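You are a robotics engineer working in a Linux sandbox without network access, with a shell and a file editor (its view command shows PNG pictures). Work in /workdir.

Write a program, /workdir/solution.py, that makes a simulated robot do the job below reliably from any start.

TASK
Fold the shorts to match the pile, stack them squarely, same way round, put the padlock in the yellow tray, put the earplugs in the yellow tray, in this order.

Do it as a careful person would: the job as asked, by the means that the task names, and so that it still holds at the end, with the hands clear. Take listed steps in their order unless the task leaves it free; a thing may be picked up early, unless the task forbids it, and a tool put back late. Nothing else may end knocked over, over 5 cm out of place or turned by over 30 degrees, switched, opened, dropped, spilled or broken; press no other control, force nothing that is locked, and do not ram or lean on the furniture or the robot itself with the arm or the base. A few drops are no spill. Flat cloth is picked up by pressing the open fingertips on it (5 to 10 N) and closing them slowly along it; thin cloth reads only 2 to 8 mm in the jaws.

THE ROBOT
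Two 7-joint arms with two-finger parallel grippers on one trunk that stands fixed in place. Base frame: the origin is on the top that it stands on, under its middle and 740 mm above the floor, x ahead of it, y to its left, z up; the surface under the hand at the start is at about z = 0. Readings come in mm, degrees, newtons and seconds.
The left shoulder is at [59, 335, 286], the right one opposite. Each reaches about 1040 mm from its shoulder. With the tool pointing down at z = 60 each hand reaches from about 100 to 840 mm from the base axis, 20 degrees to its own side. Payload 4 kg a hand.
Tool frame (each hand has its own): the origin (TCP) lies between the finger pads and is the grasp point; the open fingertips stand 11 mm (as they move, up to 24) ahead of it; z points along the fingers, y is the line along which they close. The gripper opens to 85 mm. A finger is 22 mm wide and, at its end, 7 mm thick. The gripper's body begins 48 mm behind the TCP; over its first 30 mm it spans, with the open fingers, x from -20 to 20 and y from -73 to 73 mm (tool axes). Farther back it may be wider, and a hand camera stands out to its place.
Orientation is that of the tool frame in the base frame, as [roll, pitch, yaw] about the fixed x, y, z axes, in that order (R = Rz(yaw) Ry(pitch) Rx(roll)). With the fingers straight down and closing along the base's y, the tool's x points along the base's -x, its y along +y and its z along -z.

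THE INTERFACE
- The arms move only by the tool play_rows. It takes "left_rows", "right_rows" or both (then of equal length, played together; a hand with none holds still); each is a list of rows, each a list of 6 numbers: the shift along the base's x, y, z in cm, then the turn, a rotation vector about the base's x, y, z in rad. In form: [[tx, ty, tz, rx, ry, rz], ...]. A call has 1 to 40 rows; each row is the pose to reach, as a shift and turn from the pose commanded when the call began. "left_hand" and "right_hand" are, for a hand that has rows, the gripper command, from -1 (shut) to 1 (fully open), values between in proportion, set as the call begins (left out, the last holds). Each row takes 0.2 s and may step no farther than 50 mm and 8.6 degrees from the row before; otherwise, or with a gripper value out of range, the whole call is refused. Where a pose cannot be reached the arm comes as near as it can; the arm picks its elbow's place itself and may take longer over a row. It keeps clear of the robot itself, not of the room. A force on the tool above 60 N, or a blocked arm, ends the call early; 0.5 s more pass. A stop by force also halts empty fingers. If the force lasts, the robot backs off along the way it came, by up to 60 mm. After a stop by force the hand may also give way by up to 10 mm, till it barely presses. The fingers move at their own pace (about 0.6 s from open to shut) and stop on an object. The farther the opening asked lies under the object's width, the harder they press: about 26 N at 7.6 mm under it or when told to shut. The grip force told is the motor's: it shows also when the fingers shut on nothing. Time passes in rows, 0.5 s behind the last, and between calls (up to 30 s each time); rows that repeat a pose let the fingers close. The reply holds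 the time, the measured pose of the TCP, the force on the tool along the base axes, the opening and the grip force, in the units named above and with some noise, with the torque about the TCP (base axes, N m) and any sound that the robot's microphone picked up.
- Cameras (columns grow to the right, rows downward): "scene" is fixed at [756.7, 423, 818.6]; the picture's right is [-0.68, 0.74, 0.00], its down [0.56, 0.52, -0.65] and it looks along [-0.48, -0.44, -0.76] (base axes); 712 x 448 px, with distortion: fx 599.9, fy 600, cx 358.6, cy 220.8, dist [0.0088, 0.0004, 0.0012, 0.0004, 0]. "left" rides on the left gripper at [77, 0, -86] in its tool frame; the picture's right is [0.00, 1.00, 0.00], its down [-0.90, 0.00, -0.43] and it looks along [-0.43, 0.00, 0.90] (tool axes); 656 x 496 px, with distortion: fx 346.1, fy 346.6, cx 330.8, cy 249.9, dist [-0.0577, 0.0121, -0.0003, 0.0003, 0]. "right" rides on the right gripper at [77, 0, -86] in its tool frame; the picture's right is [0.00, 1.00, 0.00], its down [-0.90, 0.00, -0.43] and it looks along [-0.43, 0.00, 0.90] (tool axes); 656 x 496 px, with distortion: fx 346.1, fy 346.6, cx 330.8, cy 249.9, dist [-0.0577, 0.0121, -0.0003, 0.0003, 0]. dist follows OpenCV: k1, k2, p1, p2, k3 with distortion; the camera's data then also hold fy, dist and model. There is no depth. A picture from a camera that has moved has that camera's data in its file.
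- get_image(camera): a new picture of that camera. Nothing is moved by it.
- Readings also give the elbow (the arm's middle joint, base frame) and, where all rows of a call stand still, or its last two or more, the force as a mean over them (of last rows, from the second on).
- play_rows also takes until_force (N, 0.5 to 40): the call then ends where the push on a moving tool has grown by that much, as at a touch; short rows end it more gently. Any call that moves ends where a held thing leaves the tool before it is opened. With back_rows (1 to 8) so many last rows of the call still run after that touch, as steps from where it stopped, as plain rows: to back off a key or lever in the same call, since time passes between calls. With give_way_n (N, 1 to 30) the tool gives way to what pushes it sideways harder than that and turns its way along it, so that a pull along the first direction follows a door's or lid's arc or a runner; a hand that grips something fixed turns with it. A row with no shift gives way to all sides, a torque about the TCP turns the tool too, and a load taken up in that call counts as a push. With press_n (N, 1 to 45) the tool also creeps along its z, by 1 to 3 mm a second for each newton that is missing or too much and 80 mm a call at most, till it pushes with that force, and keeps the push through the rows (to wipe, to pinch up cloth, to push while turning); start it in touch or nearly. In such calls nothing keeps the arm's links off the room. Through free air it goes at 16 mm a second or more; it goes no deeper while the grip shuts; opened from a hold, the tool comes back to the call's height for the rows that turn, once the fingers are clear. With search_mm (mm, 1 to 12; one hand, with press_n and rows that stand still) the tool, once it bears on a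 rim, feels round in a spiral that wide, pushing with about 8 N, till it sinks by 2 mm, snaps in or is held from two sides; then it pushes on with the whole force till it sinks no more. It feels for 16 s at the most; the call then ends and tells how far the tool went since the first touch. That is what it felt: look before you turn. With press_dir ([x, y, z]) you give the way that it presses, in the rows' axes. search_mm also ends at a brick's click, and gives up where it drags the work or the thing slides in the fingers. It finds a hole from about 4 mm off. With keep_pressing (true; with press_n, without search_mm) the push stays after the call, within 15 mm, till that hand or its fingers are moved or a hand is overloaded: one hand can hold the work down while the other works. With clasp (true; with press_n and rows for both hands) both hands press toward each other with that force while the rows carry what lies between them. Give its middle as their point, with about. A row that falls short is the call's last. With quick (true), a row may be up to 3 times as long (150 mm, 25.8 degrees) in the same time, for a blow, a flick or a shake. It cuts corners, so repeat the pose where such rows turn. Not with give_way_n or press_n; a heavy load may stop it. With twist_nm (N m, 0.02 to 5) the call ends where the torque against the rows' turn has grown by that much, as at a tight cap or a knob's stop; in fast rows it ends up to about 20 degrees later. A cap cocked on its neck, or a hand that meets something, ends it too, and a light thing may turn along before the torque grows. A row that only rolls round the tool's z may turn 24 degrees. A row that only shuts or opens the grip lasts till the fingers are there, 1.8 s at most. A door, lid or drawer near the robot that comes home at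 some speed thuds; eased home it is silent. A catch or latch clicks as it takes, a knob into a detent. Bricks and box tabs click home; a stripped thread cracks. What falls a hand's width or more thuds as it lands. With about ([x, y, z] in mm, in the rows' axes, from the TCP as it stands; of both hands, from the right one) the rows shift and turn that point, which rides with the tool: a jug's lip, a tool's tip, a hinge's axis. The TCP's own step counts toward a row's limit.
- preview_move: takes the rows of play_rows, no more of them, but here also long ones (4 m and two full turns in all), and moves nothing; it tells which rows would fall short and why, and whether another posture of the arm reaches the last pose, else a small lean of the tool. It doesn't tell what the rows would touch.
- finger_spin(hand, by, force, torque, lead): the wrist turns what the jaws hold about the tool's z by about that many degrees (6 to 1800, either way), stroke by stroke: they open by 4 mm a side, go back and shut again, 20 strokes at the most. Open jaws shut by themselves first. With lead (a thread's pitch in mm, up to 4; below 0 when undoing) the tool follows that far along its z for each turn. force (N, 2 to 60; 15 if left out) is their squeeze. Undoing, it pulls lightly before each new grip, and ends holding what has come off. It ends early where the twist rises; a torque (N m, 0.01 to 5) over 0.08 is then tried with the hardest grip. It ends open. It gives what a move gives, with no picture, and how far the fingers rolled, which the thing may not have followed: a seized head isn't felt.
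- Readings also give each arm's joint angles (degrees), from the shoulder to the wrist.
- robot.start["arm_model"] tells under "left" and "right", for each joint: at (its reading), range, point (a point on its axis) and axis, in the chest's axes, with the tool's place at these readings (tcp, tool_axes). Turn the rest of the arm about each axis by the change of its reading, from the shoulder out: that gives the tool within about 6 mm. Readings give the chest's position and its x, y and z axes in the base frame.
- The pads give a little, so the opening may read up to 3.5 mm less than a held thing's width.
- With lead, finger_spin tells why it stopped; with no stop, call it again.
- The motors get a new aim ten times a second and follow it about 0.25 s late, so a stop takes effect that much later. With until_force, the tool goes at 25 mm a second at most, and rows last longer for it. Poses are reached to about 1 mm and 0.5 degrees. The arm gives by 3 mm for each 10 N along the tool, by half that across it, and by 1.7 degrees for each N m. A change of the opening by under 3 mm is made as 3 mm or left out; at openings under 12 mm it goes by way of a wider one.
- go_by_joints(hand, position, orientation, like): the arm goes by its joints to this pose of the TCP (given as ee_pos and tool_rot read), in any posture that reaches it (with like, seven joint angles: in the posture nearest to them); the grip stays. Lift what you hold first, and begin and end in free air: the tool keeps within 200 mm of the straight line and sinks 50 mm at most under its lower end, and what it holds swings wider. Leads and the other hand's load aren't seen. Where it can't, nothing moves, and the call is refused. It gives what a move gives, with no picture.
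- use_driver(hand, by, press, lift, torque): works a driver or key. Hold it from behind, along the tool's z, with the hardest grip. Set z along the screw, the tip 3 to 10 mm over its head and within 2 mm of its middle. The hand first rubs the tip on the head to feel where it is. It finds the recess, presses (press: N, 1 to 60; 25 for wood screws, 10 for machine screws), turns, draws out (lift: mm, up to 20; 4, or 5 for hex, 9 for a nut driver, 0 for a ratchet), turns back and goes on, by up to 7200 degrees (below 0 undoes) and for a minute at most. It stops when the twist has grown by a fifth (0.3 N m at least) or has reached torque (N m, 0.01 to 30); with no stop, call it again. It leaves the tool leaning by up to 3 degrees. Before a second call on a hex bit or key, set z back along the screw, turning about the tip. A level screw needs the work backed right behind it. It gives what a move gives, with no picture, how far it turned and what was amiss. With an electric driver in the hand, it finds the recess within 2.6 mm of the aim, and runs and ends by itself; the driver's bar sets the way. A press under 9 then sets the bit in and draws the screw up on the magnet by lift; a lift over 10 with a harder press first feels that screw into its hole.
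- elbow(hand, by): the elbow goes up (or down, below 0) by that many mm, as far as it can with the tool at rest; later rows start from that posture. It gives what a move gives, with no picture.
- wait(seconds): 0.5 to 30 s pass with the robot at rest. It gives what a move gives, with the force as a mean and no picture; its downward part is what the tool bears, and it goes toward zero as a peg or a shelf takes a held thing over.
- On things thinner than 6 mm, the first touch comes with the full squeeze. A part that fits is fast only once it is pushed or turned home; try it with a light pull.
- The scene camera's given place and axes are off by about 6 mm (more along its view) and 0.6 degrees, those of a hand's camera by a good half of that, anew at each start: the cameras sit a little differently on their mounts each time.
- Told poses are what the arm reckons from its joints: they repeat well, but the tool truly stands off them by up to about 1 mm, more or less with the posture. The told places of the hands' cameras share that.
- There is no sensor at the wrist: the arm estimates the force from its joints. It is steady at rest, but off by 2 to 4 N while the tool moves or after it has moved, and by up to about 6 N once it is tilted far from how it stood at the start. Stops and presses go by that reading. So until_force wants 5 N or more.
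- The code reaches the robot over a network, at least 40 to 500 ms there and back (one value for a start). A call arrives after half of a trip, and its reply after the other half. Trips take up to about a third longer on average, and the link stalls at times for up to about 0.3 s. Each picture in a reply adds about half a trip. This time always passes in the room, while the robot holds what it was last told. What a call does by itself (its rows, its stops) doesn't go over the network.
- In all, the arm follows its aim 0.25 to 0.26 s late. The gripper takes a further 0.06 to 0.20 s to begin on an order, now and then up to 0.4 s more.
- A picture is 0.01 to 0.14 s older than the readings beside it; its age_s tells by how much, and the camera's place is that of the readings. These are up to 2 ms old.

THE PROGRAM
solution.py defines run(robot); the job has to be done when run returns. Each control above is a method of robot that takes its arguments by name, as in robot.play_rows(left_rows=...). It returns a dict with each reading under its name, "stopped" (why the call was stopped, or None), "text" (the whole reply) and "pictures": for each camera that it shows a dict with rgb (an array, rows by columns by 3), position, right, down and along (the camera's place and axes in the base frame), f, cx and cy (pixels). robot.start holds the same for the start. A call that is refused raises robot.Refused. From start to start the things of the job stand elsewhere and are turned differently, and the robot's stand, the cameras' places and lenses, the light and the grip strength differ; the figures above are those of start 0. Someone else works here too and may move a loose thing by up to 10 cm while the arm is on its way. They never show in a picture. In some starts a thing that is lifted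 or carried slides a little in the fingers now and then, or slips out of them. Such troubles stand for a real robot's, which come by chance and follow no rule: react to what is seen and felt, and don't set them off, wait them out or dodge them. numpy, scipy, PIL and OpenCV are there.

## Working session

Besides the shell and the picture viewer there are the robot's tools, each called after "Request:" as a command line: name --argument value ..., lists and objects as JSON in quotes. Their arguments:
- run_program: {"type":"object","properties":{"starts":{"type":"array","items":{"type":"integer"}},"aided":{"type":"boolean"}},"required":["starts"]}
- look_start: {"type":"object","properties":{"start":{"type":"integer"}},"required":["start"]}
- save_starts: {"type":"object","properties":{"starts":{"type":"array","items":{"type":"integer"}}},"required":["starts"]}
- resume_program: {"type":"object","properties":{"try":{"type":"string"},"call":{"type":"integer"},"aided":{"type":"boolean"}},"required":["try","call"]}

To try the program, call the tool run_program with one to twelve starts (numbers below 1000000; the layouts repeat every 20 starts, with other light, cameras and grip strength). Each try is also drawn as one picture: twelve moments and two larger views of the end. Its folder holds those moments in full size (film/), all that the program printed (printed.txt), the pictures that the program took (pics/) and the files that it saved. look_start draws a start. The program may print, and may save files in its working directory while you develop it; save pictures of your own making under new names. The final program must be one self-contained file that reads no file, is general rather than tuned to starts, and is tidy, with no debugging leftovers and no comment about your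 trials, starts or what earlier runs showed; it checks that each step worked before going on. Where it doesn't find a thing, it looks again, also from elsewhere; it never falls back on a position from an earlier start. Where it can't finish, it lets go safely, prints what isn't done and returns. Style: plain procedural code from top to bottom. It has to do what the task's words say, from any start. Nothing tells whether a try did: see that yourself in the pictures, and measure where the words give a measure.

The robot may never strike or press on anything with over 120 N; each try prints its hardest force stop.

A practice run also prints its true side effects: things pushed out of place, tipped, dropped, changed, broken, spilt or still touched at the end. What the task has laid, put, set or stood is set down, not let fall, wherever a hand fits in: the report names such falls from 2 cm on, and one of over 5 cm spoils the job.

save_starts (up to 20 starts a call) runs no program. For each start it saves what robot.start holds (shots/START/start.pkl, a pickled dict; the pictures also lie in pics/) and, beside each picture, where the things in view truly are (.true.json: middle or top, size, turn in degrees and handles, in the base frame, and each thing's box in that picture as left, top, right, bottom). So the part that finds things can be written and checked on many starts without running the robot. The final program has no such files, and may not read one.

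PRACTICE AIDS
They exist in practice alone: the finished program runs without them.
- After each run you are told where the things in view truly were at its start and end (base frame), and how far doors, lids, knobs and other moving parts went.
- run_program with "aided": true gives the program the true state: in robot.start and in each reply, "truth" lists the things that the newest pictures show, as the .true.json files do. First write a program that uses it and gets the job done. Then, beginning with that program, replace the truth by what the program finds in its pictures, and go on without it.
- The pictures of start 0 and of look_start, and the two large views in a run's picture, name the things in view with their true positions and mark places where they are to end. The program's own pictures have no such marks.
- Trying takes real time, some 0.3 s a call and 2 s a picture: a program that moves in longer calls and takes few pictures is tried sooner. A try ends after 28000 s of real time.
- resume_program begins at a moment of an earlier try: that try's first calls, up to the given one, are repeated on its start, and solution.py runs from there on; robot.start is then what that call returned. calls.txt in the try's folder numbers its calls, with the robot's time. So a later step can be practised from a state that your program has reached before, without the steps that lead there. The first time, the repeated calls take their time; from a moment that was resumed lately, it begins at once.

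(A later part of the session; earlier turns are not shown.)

```bash
cd /workdir; sed -n 330,800p dev/main.py
```

```text
        mask &= cv2.dilate(cv2.erode(red.astype(np.uint8), disc(2)), disc(7)) == 0
    return mask, seen, value


def spot_thing(picture, centre, half, kind):
    """The patch of the kind's colour that is nearest to its size, as a dict, or None."""
    grid = grid_around(centre, half, 1)
    mask, seen, value = colour_mask(picture, grid, kind)
    found = []
    for blob in blobs(cv2.morphologyEx(mask.astype(np.uint8), cv2.MORPH_CLOSE, disc(2)), 120):
        hull = cv2.convexHull(grid[blob].astype(np.float32))
        middle, size, heading = cv2.minAreaRect(hull)
        fill = cv2.contourArea(hull) / max(size[0] * size[1], 1)
        if size[0] < size[1]:
            size, heading = size[::-1], heading + 90
        found.append({"frame": (np.array(middle), heading), "size": np.array(size), "whole": all_seen(blob, seen),
                      "misfit": np.abs(np.subtract(size, kind["size"])).max() + 40 * max(0.92 - fill, 0)})
    thing = min(found, key=lambda thing: thing["misfit"], default=None)
    if thing and kind is THINGS["padlock"]:
        # its frame points along the shackle, the darkest stretch beside the body
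        middle, heading = thing["frame"]
        shade = {}
        for turn in (0, 90, 180, 270):
            a, b = to_frame((middle, heading + turn), grid)
            shade[turn] = np.percentile(np.where(seen, value, 1)[(a > 25) & (a < 48) & (np.abs(b) < 15)], 25)
        turn = min(shade, key=shade.get)
        thing.update(frame=(middle, heading + turn), size=thing["size"][::-1 if turn % 180 else 1])
    return thing


def close_look(bot, kind, spot, height, yaw):
    """Look straight down on the thing near the spot, following it till it is seen whole. None if it is not there."""
    for aside in (0, 0, 40, -40):
        over = spot + 0.1 * height * unit(yaw + 180) + aside * unit(yaw + 90)
        travel(bot, {"right": view_pose("right", over, height, yaw, 0)}, grip=OPEN)
        thing = spot_thing(snap(bot, "right"), spot, 0.8 * height, kind)
        if thing is None:
            return None
        near = np.linalg.norm(thing["frame"][0] - spot) < 0.15 * height
        if near and thing["whole"] and thing["misfit"] < 0.05 * kind["size"][0] + 5:
            break
        spot = thing["frame"][0]
    return thing if thing["whole"] and thing["misfit"] < 30 else None


def find_thing(bot, name, kind, guess=None):
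    """Find a coloured thing with the right hand's camera: at the guess if there is one, else all over its side."""
    height = 300 if kind is TRAY else 230
    thing = None if guess is None else close_look(bot, kind, guess, height, 180)
    for spot in np.array([[460, -200], [460, 100], [460, -500], [300, -100]], float):
        if thing:
            break
        pictures = survey(bot, "right", spot, 180, 400)
        found = [spot_thing(picture, spot, 400, kind) for picture in pictures]
        for rough in sorted(filter(None, found), key=lambda thing: thing["misfit"]):
            thing = thing or close_look(bot, kind, rough["frame"][0], height, 180)
    if not thing:
        raise RuntimeError(f"could not find the {name}")
    return thing


# ---------------------------------------------------------------- the shorts

def pinch(bot, spots, width, force=8, again=False):
    """Press the open fingertips on the spots and shut them along the cloth. Tells whether both hands hold some."""
    travel(bot, {hand: shifted(q, z=16 - 0.15 * width) for hand, q in spots.items()}, step=30, grip=width)
    PRESS["press_n"] = force
    stay(bot, HANDS, 6, **PRESS)
    peek(bot, "pressed")  #DBG
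    if stay(bot, HANDS, 2, grip=0, **PRESS):
        stay(bot, HANDS, 1, grip=0)
    if again:
        peek(bot, "closed")  #DBG
        travel(bot, {hand: shifted(q, z=22) for hand, q in spots.items()}, step=30)
        stay(bot, HANDS, 1, grip=again)
        travel(bot, {hand: shifted(q, z=20 - 0.15 * again) for hand, q in spots.items()}, step=30)
        stay(bot, HANDS, 6, **PRESS)
        stay(bot, HANDS, 2, grip=0, **PRESS)
    peek(bot, "closed")  #DBG
    if min(opening(bot, hand) for hand in HANDS) > 1:
        return True
    stay(bot, HANDS, 1, grip=width)
    travel(bot, {hand: shifted(q, z=100) for hand, q in spots.items()})
    return False


def pinch_right_edge(bot, frame, length, half):
    """The left hand takes the right edge at the hem, the right hand at the waist; one finger stands beside the cloth."""
    width, beside = 66, {"left": 5, "right": 8}
    heading = frame[1]
    edges = {"left": (length - 20, -half["hem"]), "right": (20, -half["waist"])}

    def spot(hand, z):
        a, b = edges[hand]
        q = pose(to_base(frame, a, b - beside[hand] + width / 2), z, heading + 180, 6 * unit(heading + 90))
        return reachable(hand, q, heading)

    travel(bot, {hand: spot(hand, 100) for hand in HANDS}, grip=width)
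    for hand, end in (("left", 1), ("right", -1)):
        edges[hand] = edge_near_corner(snap(bot, hand), frame, *edges[hand], end)
        if edges[hand] is None:
            return False
        log("EDGE", hand, to_base(frame, *edges[hand]).round(1))  #DBG
    return pinch(bot, {hand: spot(hand, 0) for hand in HANDS}, width)


def swing_over(bot, frame, length, half):
    """Carry the pinched edge over in an arc, lay it just inside the left edge, and let go."""
    heading = frame[1]
    left = unit(heading + 90)
    starts = {hand: where(bot, hand) for hand in HANDS}
    ends = {"left": pose(to_base(frame, length - 20 + V["ha"], half["hem"] - V["hb"]), 14, heading + 180, -25 * left),
            "right": pose(to_base(frame, 20 + V["wa"], half["waist"] - V["wb"]), 14, heading + 180, -20 * unit(heading))}
    ends["right"] = reachable("right", ends["right"], heading + 90)
    radius = {hand: (ends[hand] - starts[hand])[:2] @ left / 2 for hand in HANDS}
    ways = {hand: [] for hand in HANDS}
    for hand in HANDS:
        starts[hand][3] = heading + 180
        for across in radius["left"] * np.r_[np.linspace(-0.97, 0.9, 26), 0.95, 0.98, 1]:
            across = np.clip(across, -radius[hand], radius[hand])
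            part = (across / radius[hand] + 1) / 2
            q = starts[hand] + part * (ends[hand] - starts[hand])
            q[2] = 10 + 4 * part + 0.5 * (radius[hand] - abs(across)) + 0.45 * np.sqrt(radius[hand] ** 2 - across ** 2)
            slack = (15 if hand == "right" else -5) * np.sin(np.pi * part)
            ways[hand].append(shifted(q, slack * unit(heading)))
    travel(bot, ways, step=30)
    peek(bot, "laid")  #DBG
    stay(bot, HANDS, 1, grip=V["op"])
    travel(bot, {hand: [shifted(ends[hand], V["wy"] * left, V["wz"]), shifted(ends[hand], (V["wy"] + 5) * left + [10, 0], 60)]
                 for hand in HANDS}, step=12)


def fold_lengthwise(bot):
    """Fold the right half over the left. Returns the points of the folded shorts."""
    guess = np.array([400, where(bot, "left")[1]])
    found = garments([bot["reply"]["pictures"][hand] for hand in HANDS], guess, 5)
    if found:
        guess[1] = max(found, key=lambda garment: len(garment[0]))[0][:, 1].mean()
    clear = view_pose("right", [480, guess[1] - 520], 400, 180, 0)
    travel(bot, {"left": view_pose("left", guess + [90, 0], 450, 180, 16), "right": clear})
    for _ in range(3):
        flat = find_garment(bot, "shorts", guess, 5, 180, (-400, 500))
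        frame, length, half = measure_flat(flat)
        log("FLAT", frame[0].round(1), round(frame[1], 1), round(length), {k: round(v) for k, v in half.items()}, len(flat) * 4)  #DBG
        if pinch_right_edge(bot, frame, length, half):
            break
        travel(bot, {"right": [shifted(where(bot, "right"), z=100), clear]})
        guess = flat.mean(axis=0)
    else:
        raise RuntimeError("could not pinch the edge of the shorts")
    swing_over(bot, frame, length, half)
    travel(bot, {"left": pose(to_base(frame, 320, 200), 260, 225), "right": pose(to_base(frame, 200, -150), 150, 225, (0, 10))},
           grip=OPEN)
    return frame, flat


def both_hands(frame, z, gap):
    """Poses that hold the cross fold: the right hand at the frame's origin, the left one gap to the left of it."""
    origin, heading = frame
    right = pose(origin, z, heading + 270)
    return {"right": reachable("right", right, heading_of(origin - SHOULDER["right"][:2]) + V["tw"]),
            "left": reachable("left", pose(to_base(frame, 0, gap), z, heading + 270))}


def carry(bot, stations, gap, step):
    """Lead both hands through stations of (place of the right hand, heading, height)."""
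    poses = [both_hands((origin, heading), z, gap) for origin, heading, z in stations]
    travel(bot, {hand: [q[hand] for q in poses] for hand in HANDS}, step=step)


def fold_onto_pile(bot, frame, flat):
    """Lift the shorts by the cross fold and lay them on the pile, legs underneath."""
    pile_points = find_garment(bot, "pile", to_base(frame, 270, 510), PILE_TOP - 7, 270, (frame[0][1] + 330, 1300))
    pile, pile_length = measure_folded(pile_points)
    log("PILE", pile[0].round(1), round(pile[1], 1), round(pile_length, 1), len(pile_points) * 4)  #DBG
    fold = pile_length + V["fa"]
    inset = V["rb"]
    for _ in range(3):
        points = find_garment(bot, "shorts", to_base(frame, 240, 150), 8, 270, (-400, frame[0][1] + 300))
        shorts, _ = measure_folded(points)
        a, b = to_frame(shorts, points)
        gap = -lowest(a, -b, [fold - 35])[0] - V["lb"] - inset
        log("HALF", shorts[0].round(1), round(shorts[1], 1), round(_, 1), round(len(points) / len(flat), 3), round(gap + inset), b.max().round())  #DBG
        if not 0.45 < len(points) / len(flat) < 0.62:
            raise RuntimeError("the lengthwise fold did not come out")
        start = to_base(shorts, fold, inset)
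        travel(bot, both_hands((start, shorts[1]), 100, gap), grip=V["o2"])
        if pinch(bot, both_hands((start, shorts[1]), 0, gap), V["o2"], V["f2"], V["again"]):
            break
        travel(bot, {"right": pose(to_base(frame, 200, -150), 150, 225, (0, 10))})
    else:
        raise RuntimeError("could not pinch the shorts at the cross fold")

    # the right arm lays its end down as near to the pile as it reaches
    heading = pile[1] + V["dth"]
    ahead, left, diagonal = unit(heading), unit(heading + 90), unit(heading + V["dd"])
    goal = to_base(pile, pile_length - V["ga"], inset + V["gb"] + V["sl"])
    hang, touch, low = fold + 25, fold - 10, PILE_TOP + 14
    for short in range(0, 500, 5):
        landing = goal - short * diagonal
        q = both_hands((landing, heading), low, gap)["right"]
        if span("right", q) <= WRIST_SPAN[1] and np.linalg.norm(q[4:]) <= V["ml"]:
            break
    back = unit(shorts[1] + 180)
    run_up = min(V["ru"], (landing[0] - 190) / ahead[0])
    log("DRAG", short, round(run_up))  #DBG
    carry(bot, [(start, shorts[1], 60), (start + 40 * back, shorts[1], 170), (start + 80 * back, shorts[1], hang)], gap - 3, 25)
    gap -= V["sl"]
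    peek(bot, "hang")  #DBG
    carry(bot, [(landing - run_up * ahead, heading, hang)], gap, 25)
    stay(bot, HANDS, 3)
    peek(bot, "over")  #DBG
    way_down = [(landing - (run_up + part * (15 - run_up)) * ahead + np.interp(part, [0, 0.3, 1], [V["sk0"], V["sk"], 0]) * left,
                 heading, touch + part * (low + 4 - touch)) for part in np.linspace(0, 1, 11)]
    carry(bot, way_down + [(landing, heading, low)], gap, 20)
    peek(bot, "lay")  #DBG
    here = where(bot, "right")
    stay(bot, ["right"], 1, grip=V["ro"])
    travel(bot, {"right": [shifted(here, V["rw"] * ahead, V["rz"]), shifted(here, V["rw"] * ahead - 30 * left, 70)]}, step=15)
    travel(bot, {"right": pose((450, frame[0][1] - 100), 250, here[3] - wrap(here[3] - 225), (0, 10))}, grip=OPEN)
    peek(bot, "rfree")  #DBG

    # the left hand draws them the rest of the way
    end = reachable("left", pose(to_base((goal, heading), 0, gap), low, heading + 270))
    travel(bot, {"left": end}, step=12)
    peek(bot, "drag")  #DBG
    stay(bot, ["left"], 1, grip=V["lo"])
    travel(bot, {"left": [reachable("left", shifted(end, V["lw"] * ahead, z)) for z in (V["lz"], 70)]}, step=15)
    judge(bot, pile, pile_length)  #DBG
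    pats(bot, pile, pile_length)  #DBG
    if V.get("clothonly"): return  #DBG
    stack = find_garment(bot, "stack", pile_points.mean(axis=0), PILE_TOP + 5, 270, (frame[0][1] + 330, 1300))
    a, b = to_frame(pile, stack)
    log("STACK", *np.round([a.min(), a.max() - pile_length, b.min(), b.max()]))  #DBG


# ---------------------------------------------------------------- the small things

def yaw_near(heading, period=180):
    """Of the yaws that are alike for a grip, the one that leaves the camera on the side away from the robot."""
    return 190 + wrap(heading - 190, period)


def lies_in(thing, tray):
    a, b = to_frame(tray["frame"], thing["frame"][0])
    return abs(a) < TRAY["size"][0] / 2 - 14 and abs(b) < TRAY["size"][1] / 2 - 14


def pick_up(bot, kind, thing):
    """Grip the thing across its frame and lift it just over the tray's rim. Tells whether it is held."""
    middle, heading = thing["frame"]
    width = thing["size"][1]
    grasp = pose(middle, 3, yaw_near(heading))
    travel(bot, {"right": [shifted(grasp, z=100), shifted(grasp, z=45)]}, grip=min(width + 18, OPEN))
    again = spot_thing(snap(bot, "right"), middle, 100, kind)
    if again is None or np.linalg.norm(again["frame"][0] - middle) > 20:
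        return False
    if not move(bot, {"right": grasp}, step=10, until_force=8):
        stay(bot, ["right"], 1, grip=0)
        if abs(opening(bot, "right") - width) < 9 and not move(bot, {"right": shifted(grasp, z=36)}, step=15):
            return opening(bot, "right") > 10
    let_go(bot, min(width + 18, OPEN))
    return False


def let_go(bot, width):
    stay(bot, ["right"], 1, grip=width)
    here = where(bot, "right")
    travel(bot, {"right": shifted(here, z=110 - here[2])}, step=25)


def tray_is_at(picture, tray):
    """Whether the yellow in this picture still covers the tray's known place."""
    grid = grid_around(tray["frame"][0], 200, 2)
    yellow, seen, _ = colour_mask(picture, grid, TRAY)
    a, b = to_frame(tray["frame"], grid)
    outside = np.maximum(np.abs(a) - TRAY["size"][0] / 2, np.abs(b) - TRAY["size"][1] / 2)
    log("TRAYAT", yellow[seen & (outside < -6)].mean().round(2), (yellow & (outside > 8)).sum() / max(yellow.sum(), 1))  #DBG
    return yellow[seen & (outside < -6)].mean() > 0.5 and (yellow & (outside > 8)).sum() < 0.03 * yellow.sum()


def put_in_tray(bot, name, side):
    """Set the thing down in one half of the tray: side is 1 for the half away from the robot or to its left, else -1."""
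    kind = THINGS[name]
    tray = find_thing(bot, "tray", TRAY, bot.get("tray"))
    guess = None
    for _ in range(6):
        thing = find_thing(bot, name, kind, guess)
        guess = thing["frame"][0]
        log("THING", name, guess.round(1), round(thing["frame"][1]), thing["size"].round(), "TRAY", tray["frame"][0].round(1), round(tray["frame"][1]), tray["size"].round())  #DBG
        if lies_in(thing, tray):
            return
        if not pick_up(bot, kind, thing):
            continue
        middle, long_way = tray["frame"][0], 45 + wrap(tray["frame"][1] - 45, 180)
        held = where(bot, "right")
        held[3] = yaw_near(thing["frame"][1])
        yaw = yaw_near(long_way + 90)
        place = middle + 28 * side * unit(long_way)
        if name == "padlock":
            place = place - SHACKLE / 2 * unit(thing["frame"][1] + yaw - held[3])
        bot["tray"] = middle
        stopped = move(bot, {"right": pose(place, held[2], yaw)}, step=25)
        if not stopped and tray_is_at(snap(bot, "right"), tray):
            move(bot, {"right": pose(place, TRAY_FLOOR + 3, yaw)}, step=8, until_force=8)
        guess = where(bot, "right")[:2]
        let_go(bot, thing["size"][1] + 12)
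    raise RuntimeError(f"could not get the {name} into the tray")


def run(robot):
    bot = {"robot": robot, "reply": robot.start}
    begin(bot)  #DBG
    frame, flat = fold_lengthwise(bot)
    fold_onto_pile(bot, frame, flat)
    if V.get("clothonly"): return  #DBG
    put_in_tray(bot, "padlock", 1)
    put_in_tray(bot, "earplugs", -1)
```

```bash
cd /workdir; cat dev/dbg.py; echo ------; cat dev/var.py; echo -----; cat dev/mk.sh; echo ----; cat dev/lg.sh; echo ----; cat dev/st2.py; echo; echo ----; cat dev/pv2.py; echo ---; cat dev/pv.py
```

```text
# ======== development only
import time
V=dict(f2=10,again=0,ha=-12,hb=23,wa=-9,wb=36,op=24,wy=15,wz=14,fa=-4,rb=38,lb=45,o2=85,dth=0,dd=45,ga=33,gb=-4,tw=8,ml=68,ru=260,sl=11,sk0=0,sk=30,ro=44,rw=14,rz=10,lo=30,lw=35,lz=22,pf=12,pu=15)
S={}
PADS=np.array( [[598, -195], [513, -129], [536, -213], [544, -240], [522, -288], [594, -205], [532, -194], [563, -235], [612, -283], [591, -268], [580, -224], [555, -269], [554, -108], [520, -165], [514, -76], [510, -99], [524, -200], [524, -198], [546, -60], [513, -200]] )
def log(*a):
    with open('log.txt','a') as f: print(*a,file=f)
KNOWN=('t:','left_','right_','chest','left joints','right joints')
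def note(bot,hands):
    import sys
    r=bot['reply']; S['n']+=1
    f=sys._getframe(2); names=[]
    while f and f.f_code.co_name!='run': names.append(f.f_code.co_name); f=f.f_back
    tag=[n for n in names if n not in('travel','move','stay')][:1]
    s=' | '.join(f"{h[0]} {np.round(where(bot,h)[:3],1).tolist()} {np.round(where(bot,h)[3:]).astype(int).tolist()} F{r[h+'_force']} o{r[h+'_opening']} g{r[h+'_gripper_force']} j{[int(round(a)) for a in r[h+'_joint angles']]} e{[int(a) for a in r[h+'_elbow']]}" for h in hands).replace(', ',',')
    log(f"#{S['n']} t{r['t']}",*tag,s,*[l for l in r['text'].split('\n') if not l.startswith(KNOWN)])
def truth(bot,name): return [t for t in bot['reply'].get('truth',[]) if name in t['name']]
def short(v): return str(np.round(v).astype(int).tolist()).replace(' ','')
def note_picture(bot,cam):
    S['n']+=1; log(f"#{S['n']} pic {cam} {S.pop('tag','')}")
    for t in truth(bot,'work shorts'):
        line=' '.join(short(t[k]) for k in('centre','own_corners','top_z','neck'))
        if line!=S.get('line'): log('   TRUTH',line)
        S['line']=line
    for t in truth(bot,'folded'):
        if t['centre'][2]>16 and S.get('pile')!=(t['centre'],t['yaw']): S['pile']=(t['centre'],t['yaw']); log('   TPILE',t['centre'],t['yaw'])
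    for n in ('padlock','earplugs','yellow tray'):
        for t in truth(bot,n):
            if 'centre' in t and S.get(n)!=(t['centre'],t['yaw'],t['tilt']): S[n]=(t['centre'],t['yaw'],t['tilt']); log('   TOBJ',n,*S[n])
def peek(bot,tag,*cams):
    if tag in V.get('peek',''):
        for c in cams+('left',)+(('right',) if tag in V.get('peekr','') else ()): S['tag']=tag; snap(bot,c)
def judge(bot,pile,length):
    if not V.get('peek'): return
    mid=to_base(pile,length/2,158)
    travel(bot,{'left':view_pose('left',to_base(pile,length/2,120),520,pile[1]+270,12)},grip=OPEN); S['tag']='judge'; snap(bot,'left')
    for t in truth(bot,'work shorts'):
        if 'pile' in S:
            f=(np.array(S['pile'][0][:2]),wrap(S['pile'][1],90))
            log('JUDGE',*[short([*to_frame(f,np.array(p[:2])),p[2]]) for p in t['own_corners']+[t['neck'],t['centre']]],'top',t['top_z'],'corners',*[short(to_frame(f,np.array(p[:2]))) for p in t['corners']])
def begin(bot):
    S['n']=0; open('log.txt','w').close()
    t=truth(bot,'padlock'); lay=int(np.argmin(np.linalg.norm(PADS-t[0]['centre'][:2],axis=1))) if t else -1
    V.update(variant(lay)); log('VAR',lay,variant(lay)); note_picture(bot,'start'); S['n']=0
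def side(bot,pile,length):
    q=pose(to_base(pile,length+30,-190),130,pile[1]+270,40*unit(pile[1]+90))
    while span('right',q)>715: q=shifted(q,(0,-5))
    travel(bot,{'right':q},grip=OPEN); S['tag']='side'; snap(bot,'right')
def pats(bot,pile,length):
    side(bot,pile,length)
    for a,b in ((length-V['pu'],215),(length-V['pu'],65),(20,140)):
        q=reachable('left',pose(to_base(pile,a,b),PILE_TOP+12,pile[1]+180))
        travel(bot,{'left':[reachable('left',shifted(q,z=60)),q]},step=35,grip=70)
        stay(bot,['left'],6,press_n=V['pf'],press_dir=[0,0,-1])
        travel(bot,{'left':reachable('left',shifted(q,z=60))},step=35)
        S['tag']='pat'; snap(bot,'right')
    judge(bot,pile,length); S['tag']='side'; snap(bot,'right')
------
def variant(lay):
    v=dict(peek='over lay rfree drag')
    v['clothonly']=1
    A=dict(); B=dict(pf=25); C=dict(ro=30,rw=30,rz=22); D=dict(lo=30,lw=40,lz=12,pf=25)
    v.update({2:A,5:B,6:A,10:C,13:D,15:C,16:D,17:A,3:C,7:B,9:B,18:D}[lay])
    return v
-----
#!/bin/bash
cat /workdir/dev/main.py /workdir/dev/dbg.py /workdir/dev/var.py > /workdir/solution.py; python3 -m py_compile /workdir/solution.py; date +%T
----
#!/bin/bash
# usage: lg.sh runprefix pattern
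for d in /workdir/runs/$1*; do echo == $(basename $d) $(grep -h VAR $d/log.txt); grep -hE "$2" $d/log.txt | sed -E 's/ j\[[^]]*\] e\[[^]]*\]//g; s/ F\[[^]]*\]//g; s/\(1 is at the shoulder\)//; s/approached as far as the arm can//; s/; the commanded pose.*//' | cut -c1-${3:-230}; done
----
import sys; sys.path.insert(0,'/workdir/dev')
from st import *
for d in runs(sys.argv[1]):
    T=truths(d); x,y,h=pile(d); txt=open(d+'/log.txt').read()
    m=re.search(r'DRAG (\d+) (\d+)',txt); 
    if not m: continue
    sh=float(m.group(1)); dd=float((re.findall(r"'dd': (\d+)",txt)+[45])[0]); dv=sh*np.array([np.cos(np.radians(dd)),np.sin(np.radians(dd)),0])
    print(d.split('/')[-1],'pile',(x,y,round(h)),m.group(0),re.search(r"'clothonly': 1(.*)}",txt).group(1).replace("'",'').replace(': ','='))
    for t in T:
        tag=t[0].split(':')[-1]
        if tag in('lay','rfree','drag','judge'):
            print('   ',tag.ljust(6),S(fr(np.vstack([t[2],t[4]]),np.array([x,y]),h)+(dv if tag in('lay','rfree') else 0)))

----
import sys,glob,re,os
sys.path.insert(0,'/workdir/dev')
from pv import *
def tagged(d):
    """(tag, camera, file) of each picture in order"""
    fs=[f for f in sorted(glob.glob(d+'/pics/*.png')) if '/000_' not in f]
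    L=[l.split() for l in open(d+'/log.txt') if re.match(r'#\d+ pic (left|right|scene)',l)]
    return [((l+[''])[3],l[2],f) for l,f in zip(L,fs)]
def get(d,tag,cam='left'): return [f for t,c,f in tagged(d) if t==tag and c==cam]
def runs(p): return sorted(glob.glob(f'/workdir/runs/{p}*'),key=lambda d:int(d.split('start')[1]))
def pile(d):
    L=re.findall(r'TPILE \[([-\d.]+), ([-\d.]+), [-\d.]+\] ([-\d.]+)',open(d+'/log.txt').read())
    if not L: return PILES[int(d.split('start')[1])%20]
    x,y,t=map(float,L[-1]); return x,y,(t+45)%90-45
if __name__=='__main__':
    ims=[];lab=[]
    for d in runs(sys.argv[1]):
        s=int(d.split('start')[1]); f=get(d,'judge')
        if f: ims.append(pileview(load(f[-1]),pile(d),s=1.05,R=(215,215))); lab.append(str(s))
    sheet(ims,'/workdir/dev/s.jpg',4,labels=lab)
---
import sys,glob,cv2,numpy as np
sys.path.insert(0,'/workdir/dev')
from util import *; from sheet import sheet
PILES={0:(441,783,0),1:(428,823,18),2:(421,806,2),3:(393,731,-21),4:(463,675,1),5:(471,753,2),6:(351,728,-12),7:(339,823,17),8:(387,636,-2),9:(376,732,-16),10:(452,695,0),11:(439,716,18),12:(387,784,3),13:(361,693,8),14:(397,779,7),15:(431,793,4),16:(391,809,8),17:(437,727,20),18:(383,833,12),19:(392,800,5)}
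def pileview(c,pile,z=42,s=1.3,R=(220,240),lines=True):
    cx,cy,th=pile; t=np.radians(th); U=np.array([np.cos(t),np.sin(t)]); V=np.array([-U[1],U[0]])
    vv,uu=np.meshgrid(np.arange(R[1],-R[1],-1/s),np.arange(-R[0],R[0],1/s),indexing='ij')
    Pp=np.dstack([cx+uu*U[0]+vv*V[0],cy+uu*U[1]+vv*V[1],np.full_like(uu,z)])
    u,v=project(c,Pp)
    im=cv2.remap(c['rgb'],u.astype('f4'),v.astype('f4'),cv2.INTER_CUBIC)[:,:,::-1].copy()
    im=(255*(im/255.)**.75).astype('u1')
    f=lambda u,v:(int(round((u+R[0])*s)),int(round((R[1]-v)*s)))
    if lines:
        cv2.rectangle(im,f(-139,158.5),f(139,-158.5),(0,255,0),1)
        cv2.rectangle(im,f(-139-15,158.5+15),f(139+15,-158.5-15),(0,0,255),1)
    return im
if __name__=='__main__':
    ims=[];lab=[]
    for d in sorted(glob.glob(f'/workdir/runs/{sys.argv[1]}*')):
        s=int(d.split('start')[1]); f=sorted(glob.glob(d+'/pics/*_left.png'))[-1]
        ims.append(pileview(load(f),PILES[s%20])); lab.append(str(s))
    sheet(ims,'/workdir/dev/s.jpg',3,labels=lab)
```

```bash
cd /workdir; ls runs | tail -40; python3 dev/pv2.py 019; cat runs/019_start42/printed.txt | head -30; ls runs/019_start42 runs/019_start42/film; cat dev/st.py; cat dev/util.py; cat dev/sheet.py
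```

```text
013_start38
014_start40
014_start41
014_start43
014_start44
014_start47
014_start48
014_start49
014_start51
014_start52
014_start54
014_start58
014_start59
015_start47
016_start47
017_start0
018_start40
018_start41
018_start43
018_start44
018_start47
018_start48
018_start49
018_start51
018_start52
018_start54
018_start58
018_start59
019_start42
019_start43
019_start45
019_start46
019_start47
019_start49
019_start50
019_start53
019_start55
019_start56
019_start57
019_start58
Traceback (most recent call last):
  File "solution.py", line 644, in run
    fold_onto_pile(bot, frame, flat)
    ~~~~~~~~~~~~~~^^^^^^^^^^^^^^^^^^
  File "solution.py", line 559, in fold_onto_pile
    pats(bot, pile, pile_length)  #DBG
    ~~~~^^^^^^^^^^^^^^^^^^^^^^^^
  File "solution.py", line 703, in pats
    travel(bot,{'left':reachable('left',shifted(q,z=60))},step=35)
    ~~~~~~^^^^^^^^^^^^^^^^^^^^^^^^^^^^^^^^^^^^^^^^^^^^^^^^^^^^^^^^
  File "solution.py", line 168, in travel
    raise RuntimeError("a move was stopped: " + str(stopped))
RuntimeError: a move was stopped: stopped in row 3 (left hand): the held thing left the tool; the commanded pose is now the measured one
runs/019_start42:
calls.txt
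film
film.png
log.txt
pics
printed.txt
solution.py

runs/019_start42/film:
00_0s.png
01_6s.png
02_20s.png
03_29s.png
04_41s.png
05_46s.png
06_58s.png
07_65s.png
08_80s.png
09_86s.png
10_100s.png
11_101s.png
import sys,re,json,numpy as np
sys.path.insert(0,'/workdir/dev')
from pv2 import runs,pile
def truths(d):
    out=[];tag=''
    for l in open(d+'/log.txt'):
        m=re.match(r'#(\d+) pic (\w+) ?(\w*)',l)
        if m: tag=m.group(1)+':'+m.group(3)
        if l.startswith('   TRUTH'):
            p=l.split()[1:]; out.append((tag,np.array(json.loads(p[0])),np.array(json.loads(p[1])),float(p[2]),np.array(json.loads(p[3]))))
        if l.startswith('HALF'): out.append(('HALF',)+out[-1][1:])
    return out
def fr(p,o,h):
    h=np.radians(h);R=np.array([[np.cos(h),np.sin(h)],[-np.sin(h),np.cos(h)]]);p=np.atleast_2d(p).astype(float)
    return np.c_[(p[:,:2]-o)@R.T,p[:,2:]]
def S(a): return str(np.round(a).astype(int).tolist()).replace(' ','')
if __name__=='__main__':
  for d in runs(sys.argv[1]):
    T=truths(d); t0=T[0]; o=t0[4][:2]; c=t0[2]; ax=(c[0]+c[1])/2-(c[2]+c[3])/2; h=np.degrees(np.arctan2(ax[1],ax[0]))
    th=[t for t in T if t[0]=='HALF'][0]
    H=[l for l in open(d+'/log.txt') if l.startswith('HALF')][0]
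    n=[float(x) for x in re.findall(r'-?\d+\.?\d*',H)]
    print(d.split('/')[-1],S(fr(th[2],o,h)),'neck',S(fr(th[4],o,h)[0]),'top',th[3],'fold',S(fr(n[:2],o,h)[0]),round(n[2]-h,1),'w',n[-1])
  print(S(fr(t0[2],o,h)))
import json, cv2, numpy as np
def load(f):
    c=json.load(open(f.replace('.png','.json')))
    c['rgb']=cv2.imread(f)[:,:,::-1].copy()
    return c
def project(c,P):
    P=np.asarray(P,float)-np.array(c['position'])
    z=P@np.array(c['along']); x=P@np.array(c['right'])/z; y=P@np.array(c['down'])/z
    k1,k2,p1,p2,k3=c.get('dist',[0]*5)
    r2=x*x+y*y; s=1+k1*r2+k2*r2*r2+k3*r2**3
    u=(x*s+2*p1*x*y+p2*(r2+2*x*x))*c['f']+c['cx']; v=(y*s+p1*(r2+2*y*y)+2*p2*x*y)*c.get('fy',c['f'])+c['cy']
    bad=(z<=1)|(r2>2.5)
    return np.where(bad,-1e4,u),np.where(bad,-1e4,v)
def top(c,z,x0,x1,y0,y1,s=1,grid=True):
    X,Y=np.meshgrid(np.arange(x0,x1,1/s),np.arange(y0,y1,1/s),indexing='ij')
    u,v=project(c,np.dstack([X,Y,np.full_like(X,z)]))
    im=cv2.remap(c['rgb'],u.astype('f4'),v.astype('f4'),cv2.INTER_CUBIC)[:,:,::-1].copy()
    if grid:
        o=im.copy()
        for x in range(int(np.ceil(x0/50))*50,int(x1),50):
            cv2.line(o,(0,int((x-x0)*s)),(im.shape[1],int((x-x0)*s)),(0,255,255),1)
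        for y in range(int(np.ceil(y0/50))*50,int(y1),50):
            cv2.line(o,(int((y-y0)*s),0),(int((y-y0)*s),im.shape[0]),(0,255,255),1)
        im=cv2.addWeighted(im,.75,o,.25,0)
        for x in range(int(np.ceil(x0/50))*50,int(x1),50): cv2.putText(im,str(x),(0,int((x-x0)*s)+4),0,.4,(0,0,255),1)
        for y in range(int(np.ceil(y0/50))*50,int(y1),50): cv2.putText(im,str(y),(int((y-y0)*s)-12,im.shape[0]-4),0,.4,(0,0,255),1)
    return im
def ray(c,u,v):
    K=np.array([[c['f'],0,c['cx']],[0,c.get('fy',c['f']),c['cy']],[0,0,1.]])
    x,y=cv2.undistortPoints(np.array([[[u,v]]],float),K,np.array(c['dist'],float))[0,0]
    d=x*np.array(c['right'])+y*np.array(c['down'])+np.array(c['along'])
    return np.array(c['position']),d/np.linalg.norm(d)
def tri(*obs):
    A=np.zeros((3,3));b=np.zeros(3)
    for c,u,v in obs:
        o,d=ray(c,u,v);M=np.eye(3)-np.outer(d,d);A+=M;b+=M@o
    return np.linalg.solve(A,b)
import sys, cv2, numpy as np
def sheet(files, out, cols, w=None, labels=None):
    ims=[]
    for i,f in enumerate(files):
        im=cv2.imread(f) if isinstance(f,str) else f.copy()
        if w: im=cv2.resize(im,(w,int(im.shape[0]*w/im.shape[1])),interpolation=cv2.INTER_AREA)
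        lab = labels[i] if labels else (f if isinstance(f,str) else str(i))
        cv2.putText(im,lab[-40:],(4,14),0,0.45,(0,0,255),1)
        ims.append(im)
    H=max(i.shape[0] for i in ims); W=max(i.shape[1] for i in ims)
    rows=(len(ims)+cols-1)//cols
    S=np.zeros((rows*H,cols*W,3),np.uint8)
    for i,im in enumerate(ims):
        S[i//cols*H:i//cols*H+im.shape[0], i%cols*W:i%cols*W+im.shape[1]]=im
    cv2.imwrite(out,S)
if __name__=='__main__':
    sheet(sys.argv[4:], sys.argv[1], int(sys.argv[2]), int(sys.argv[3]))
```

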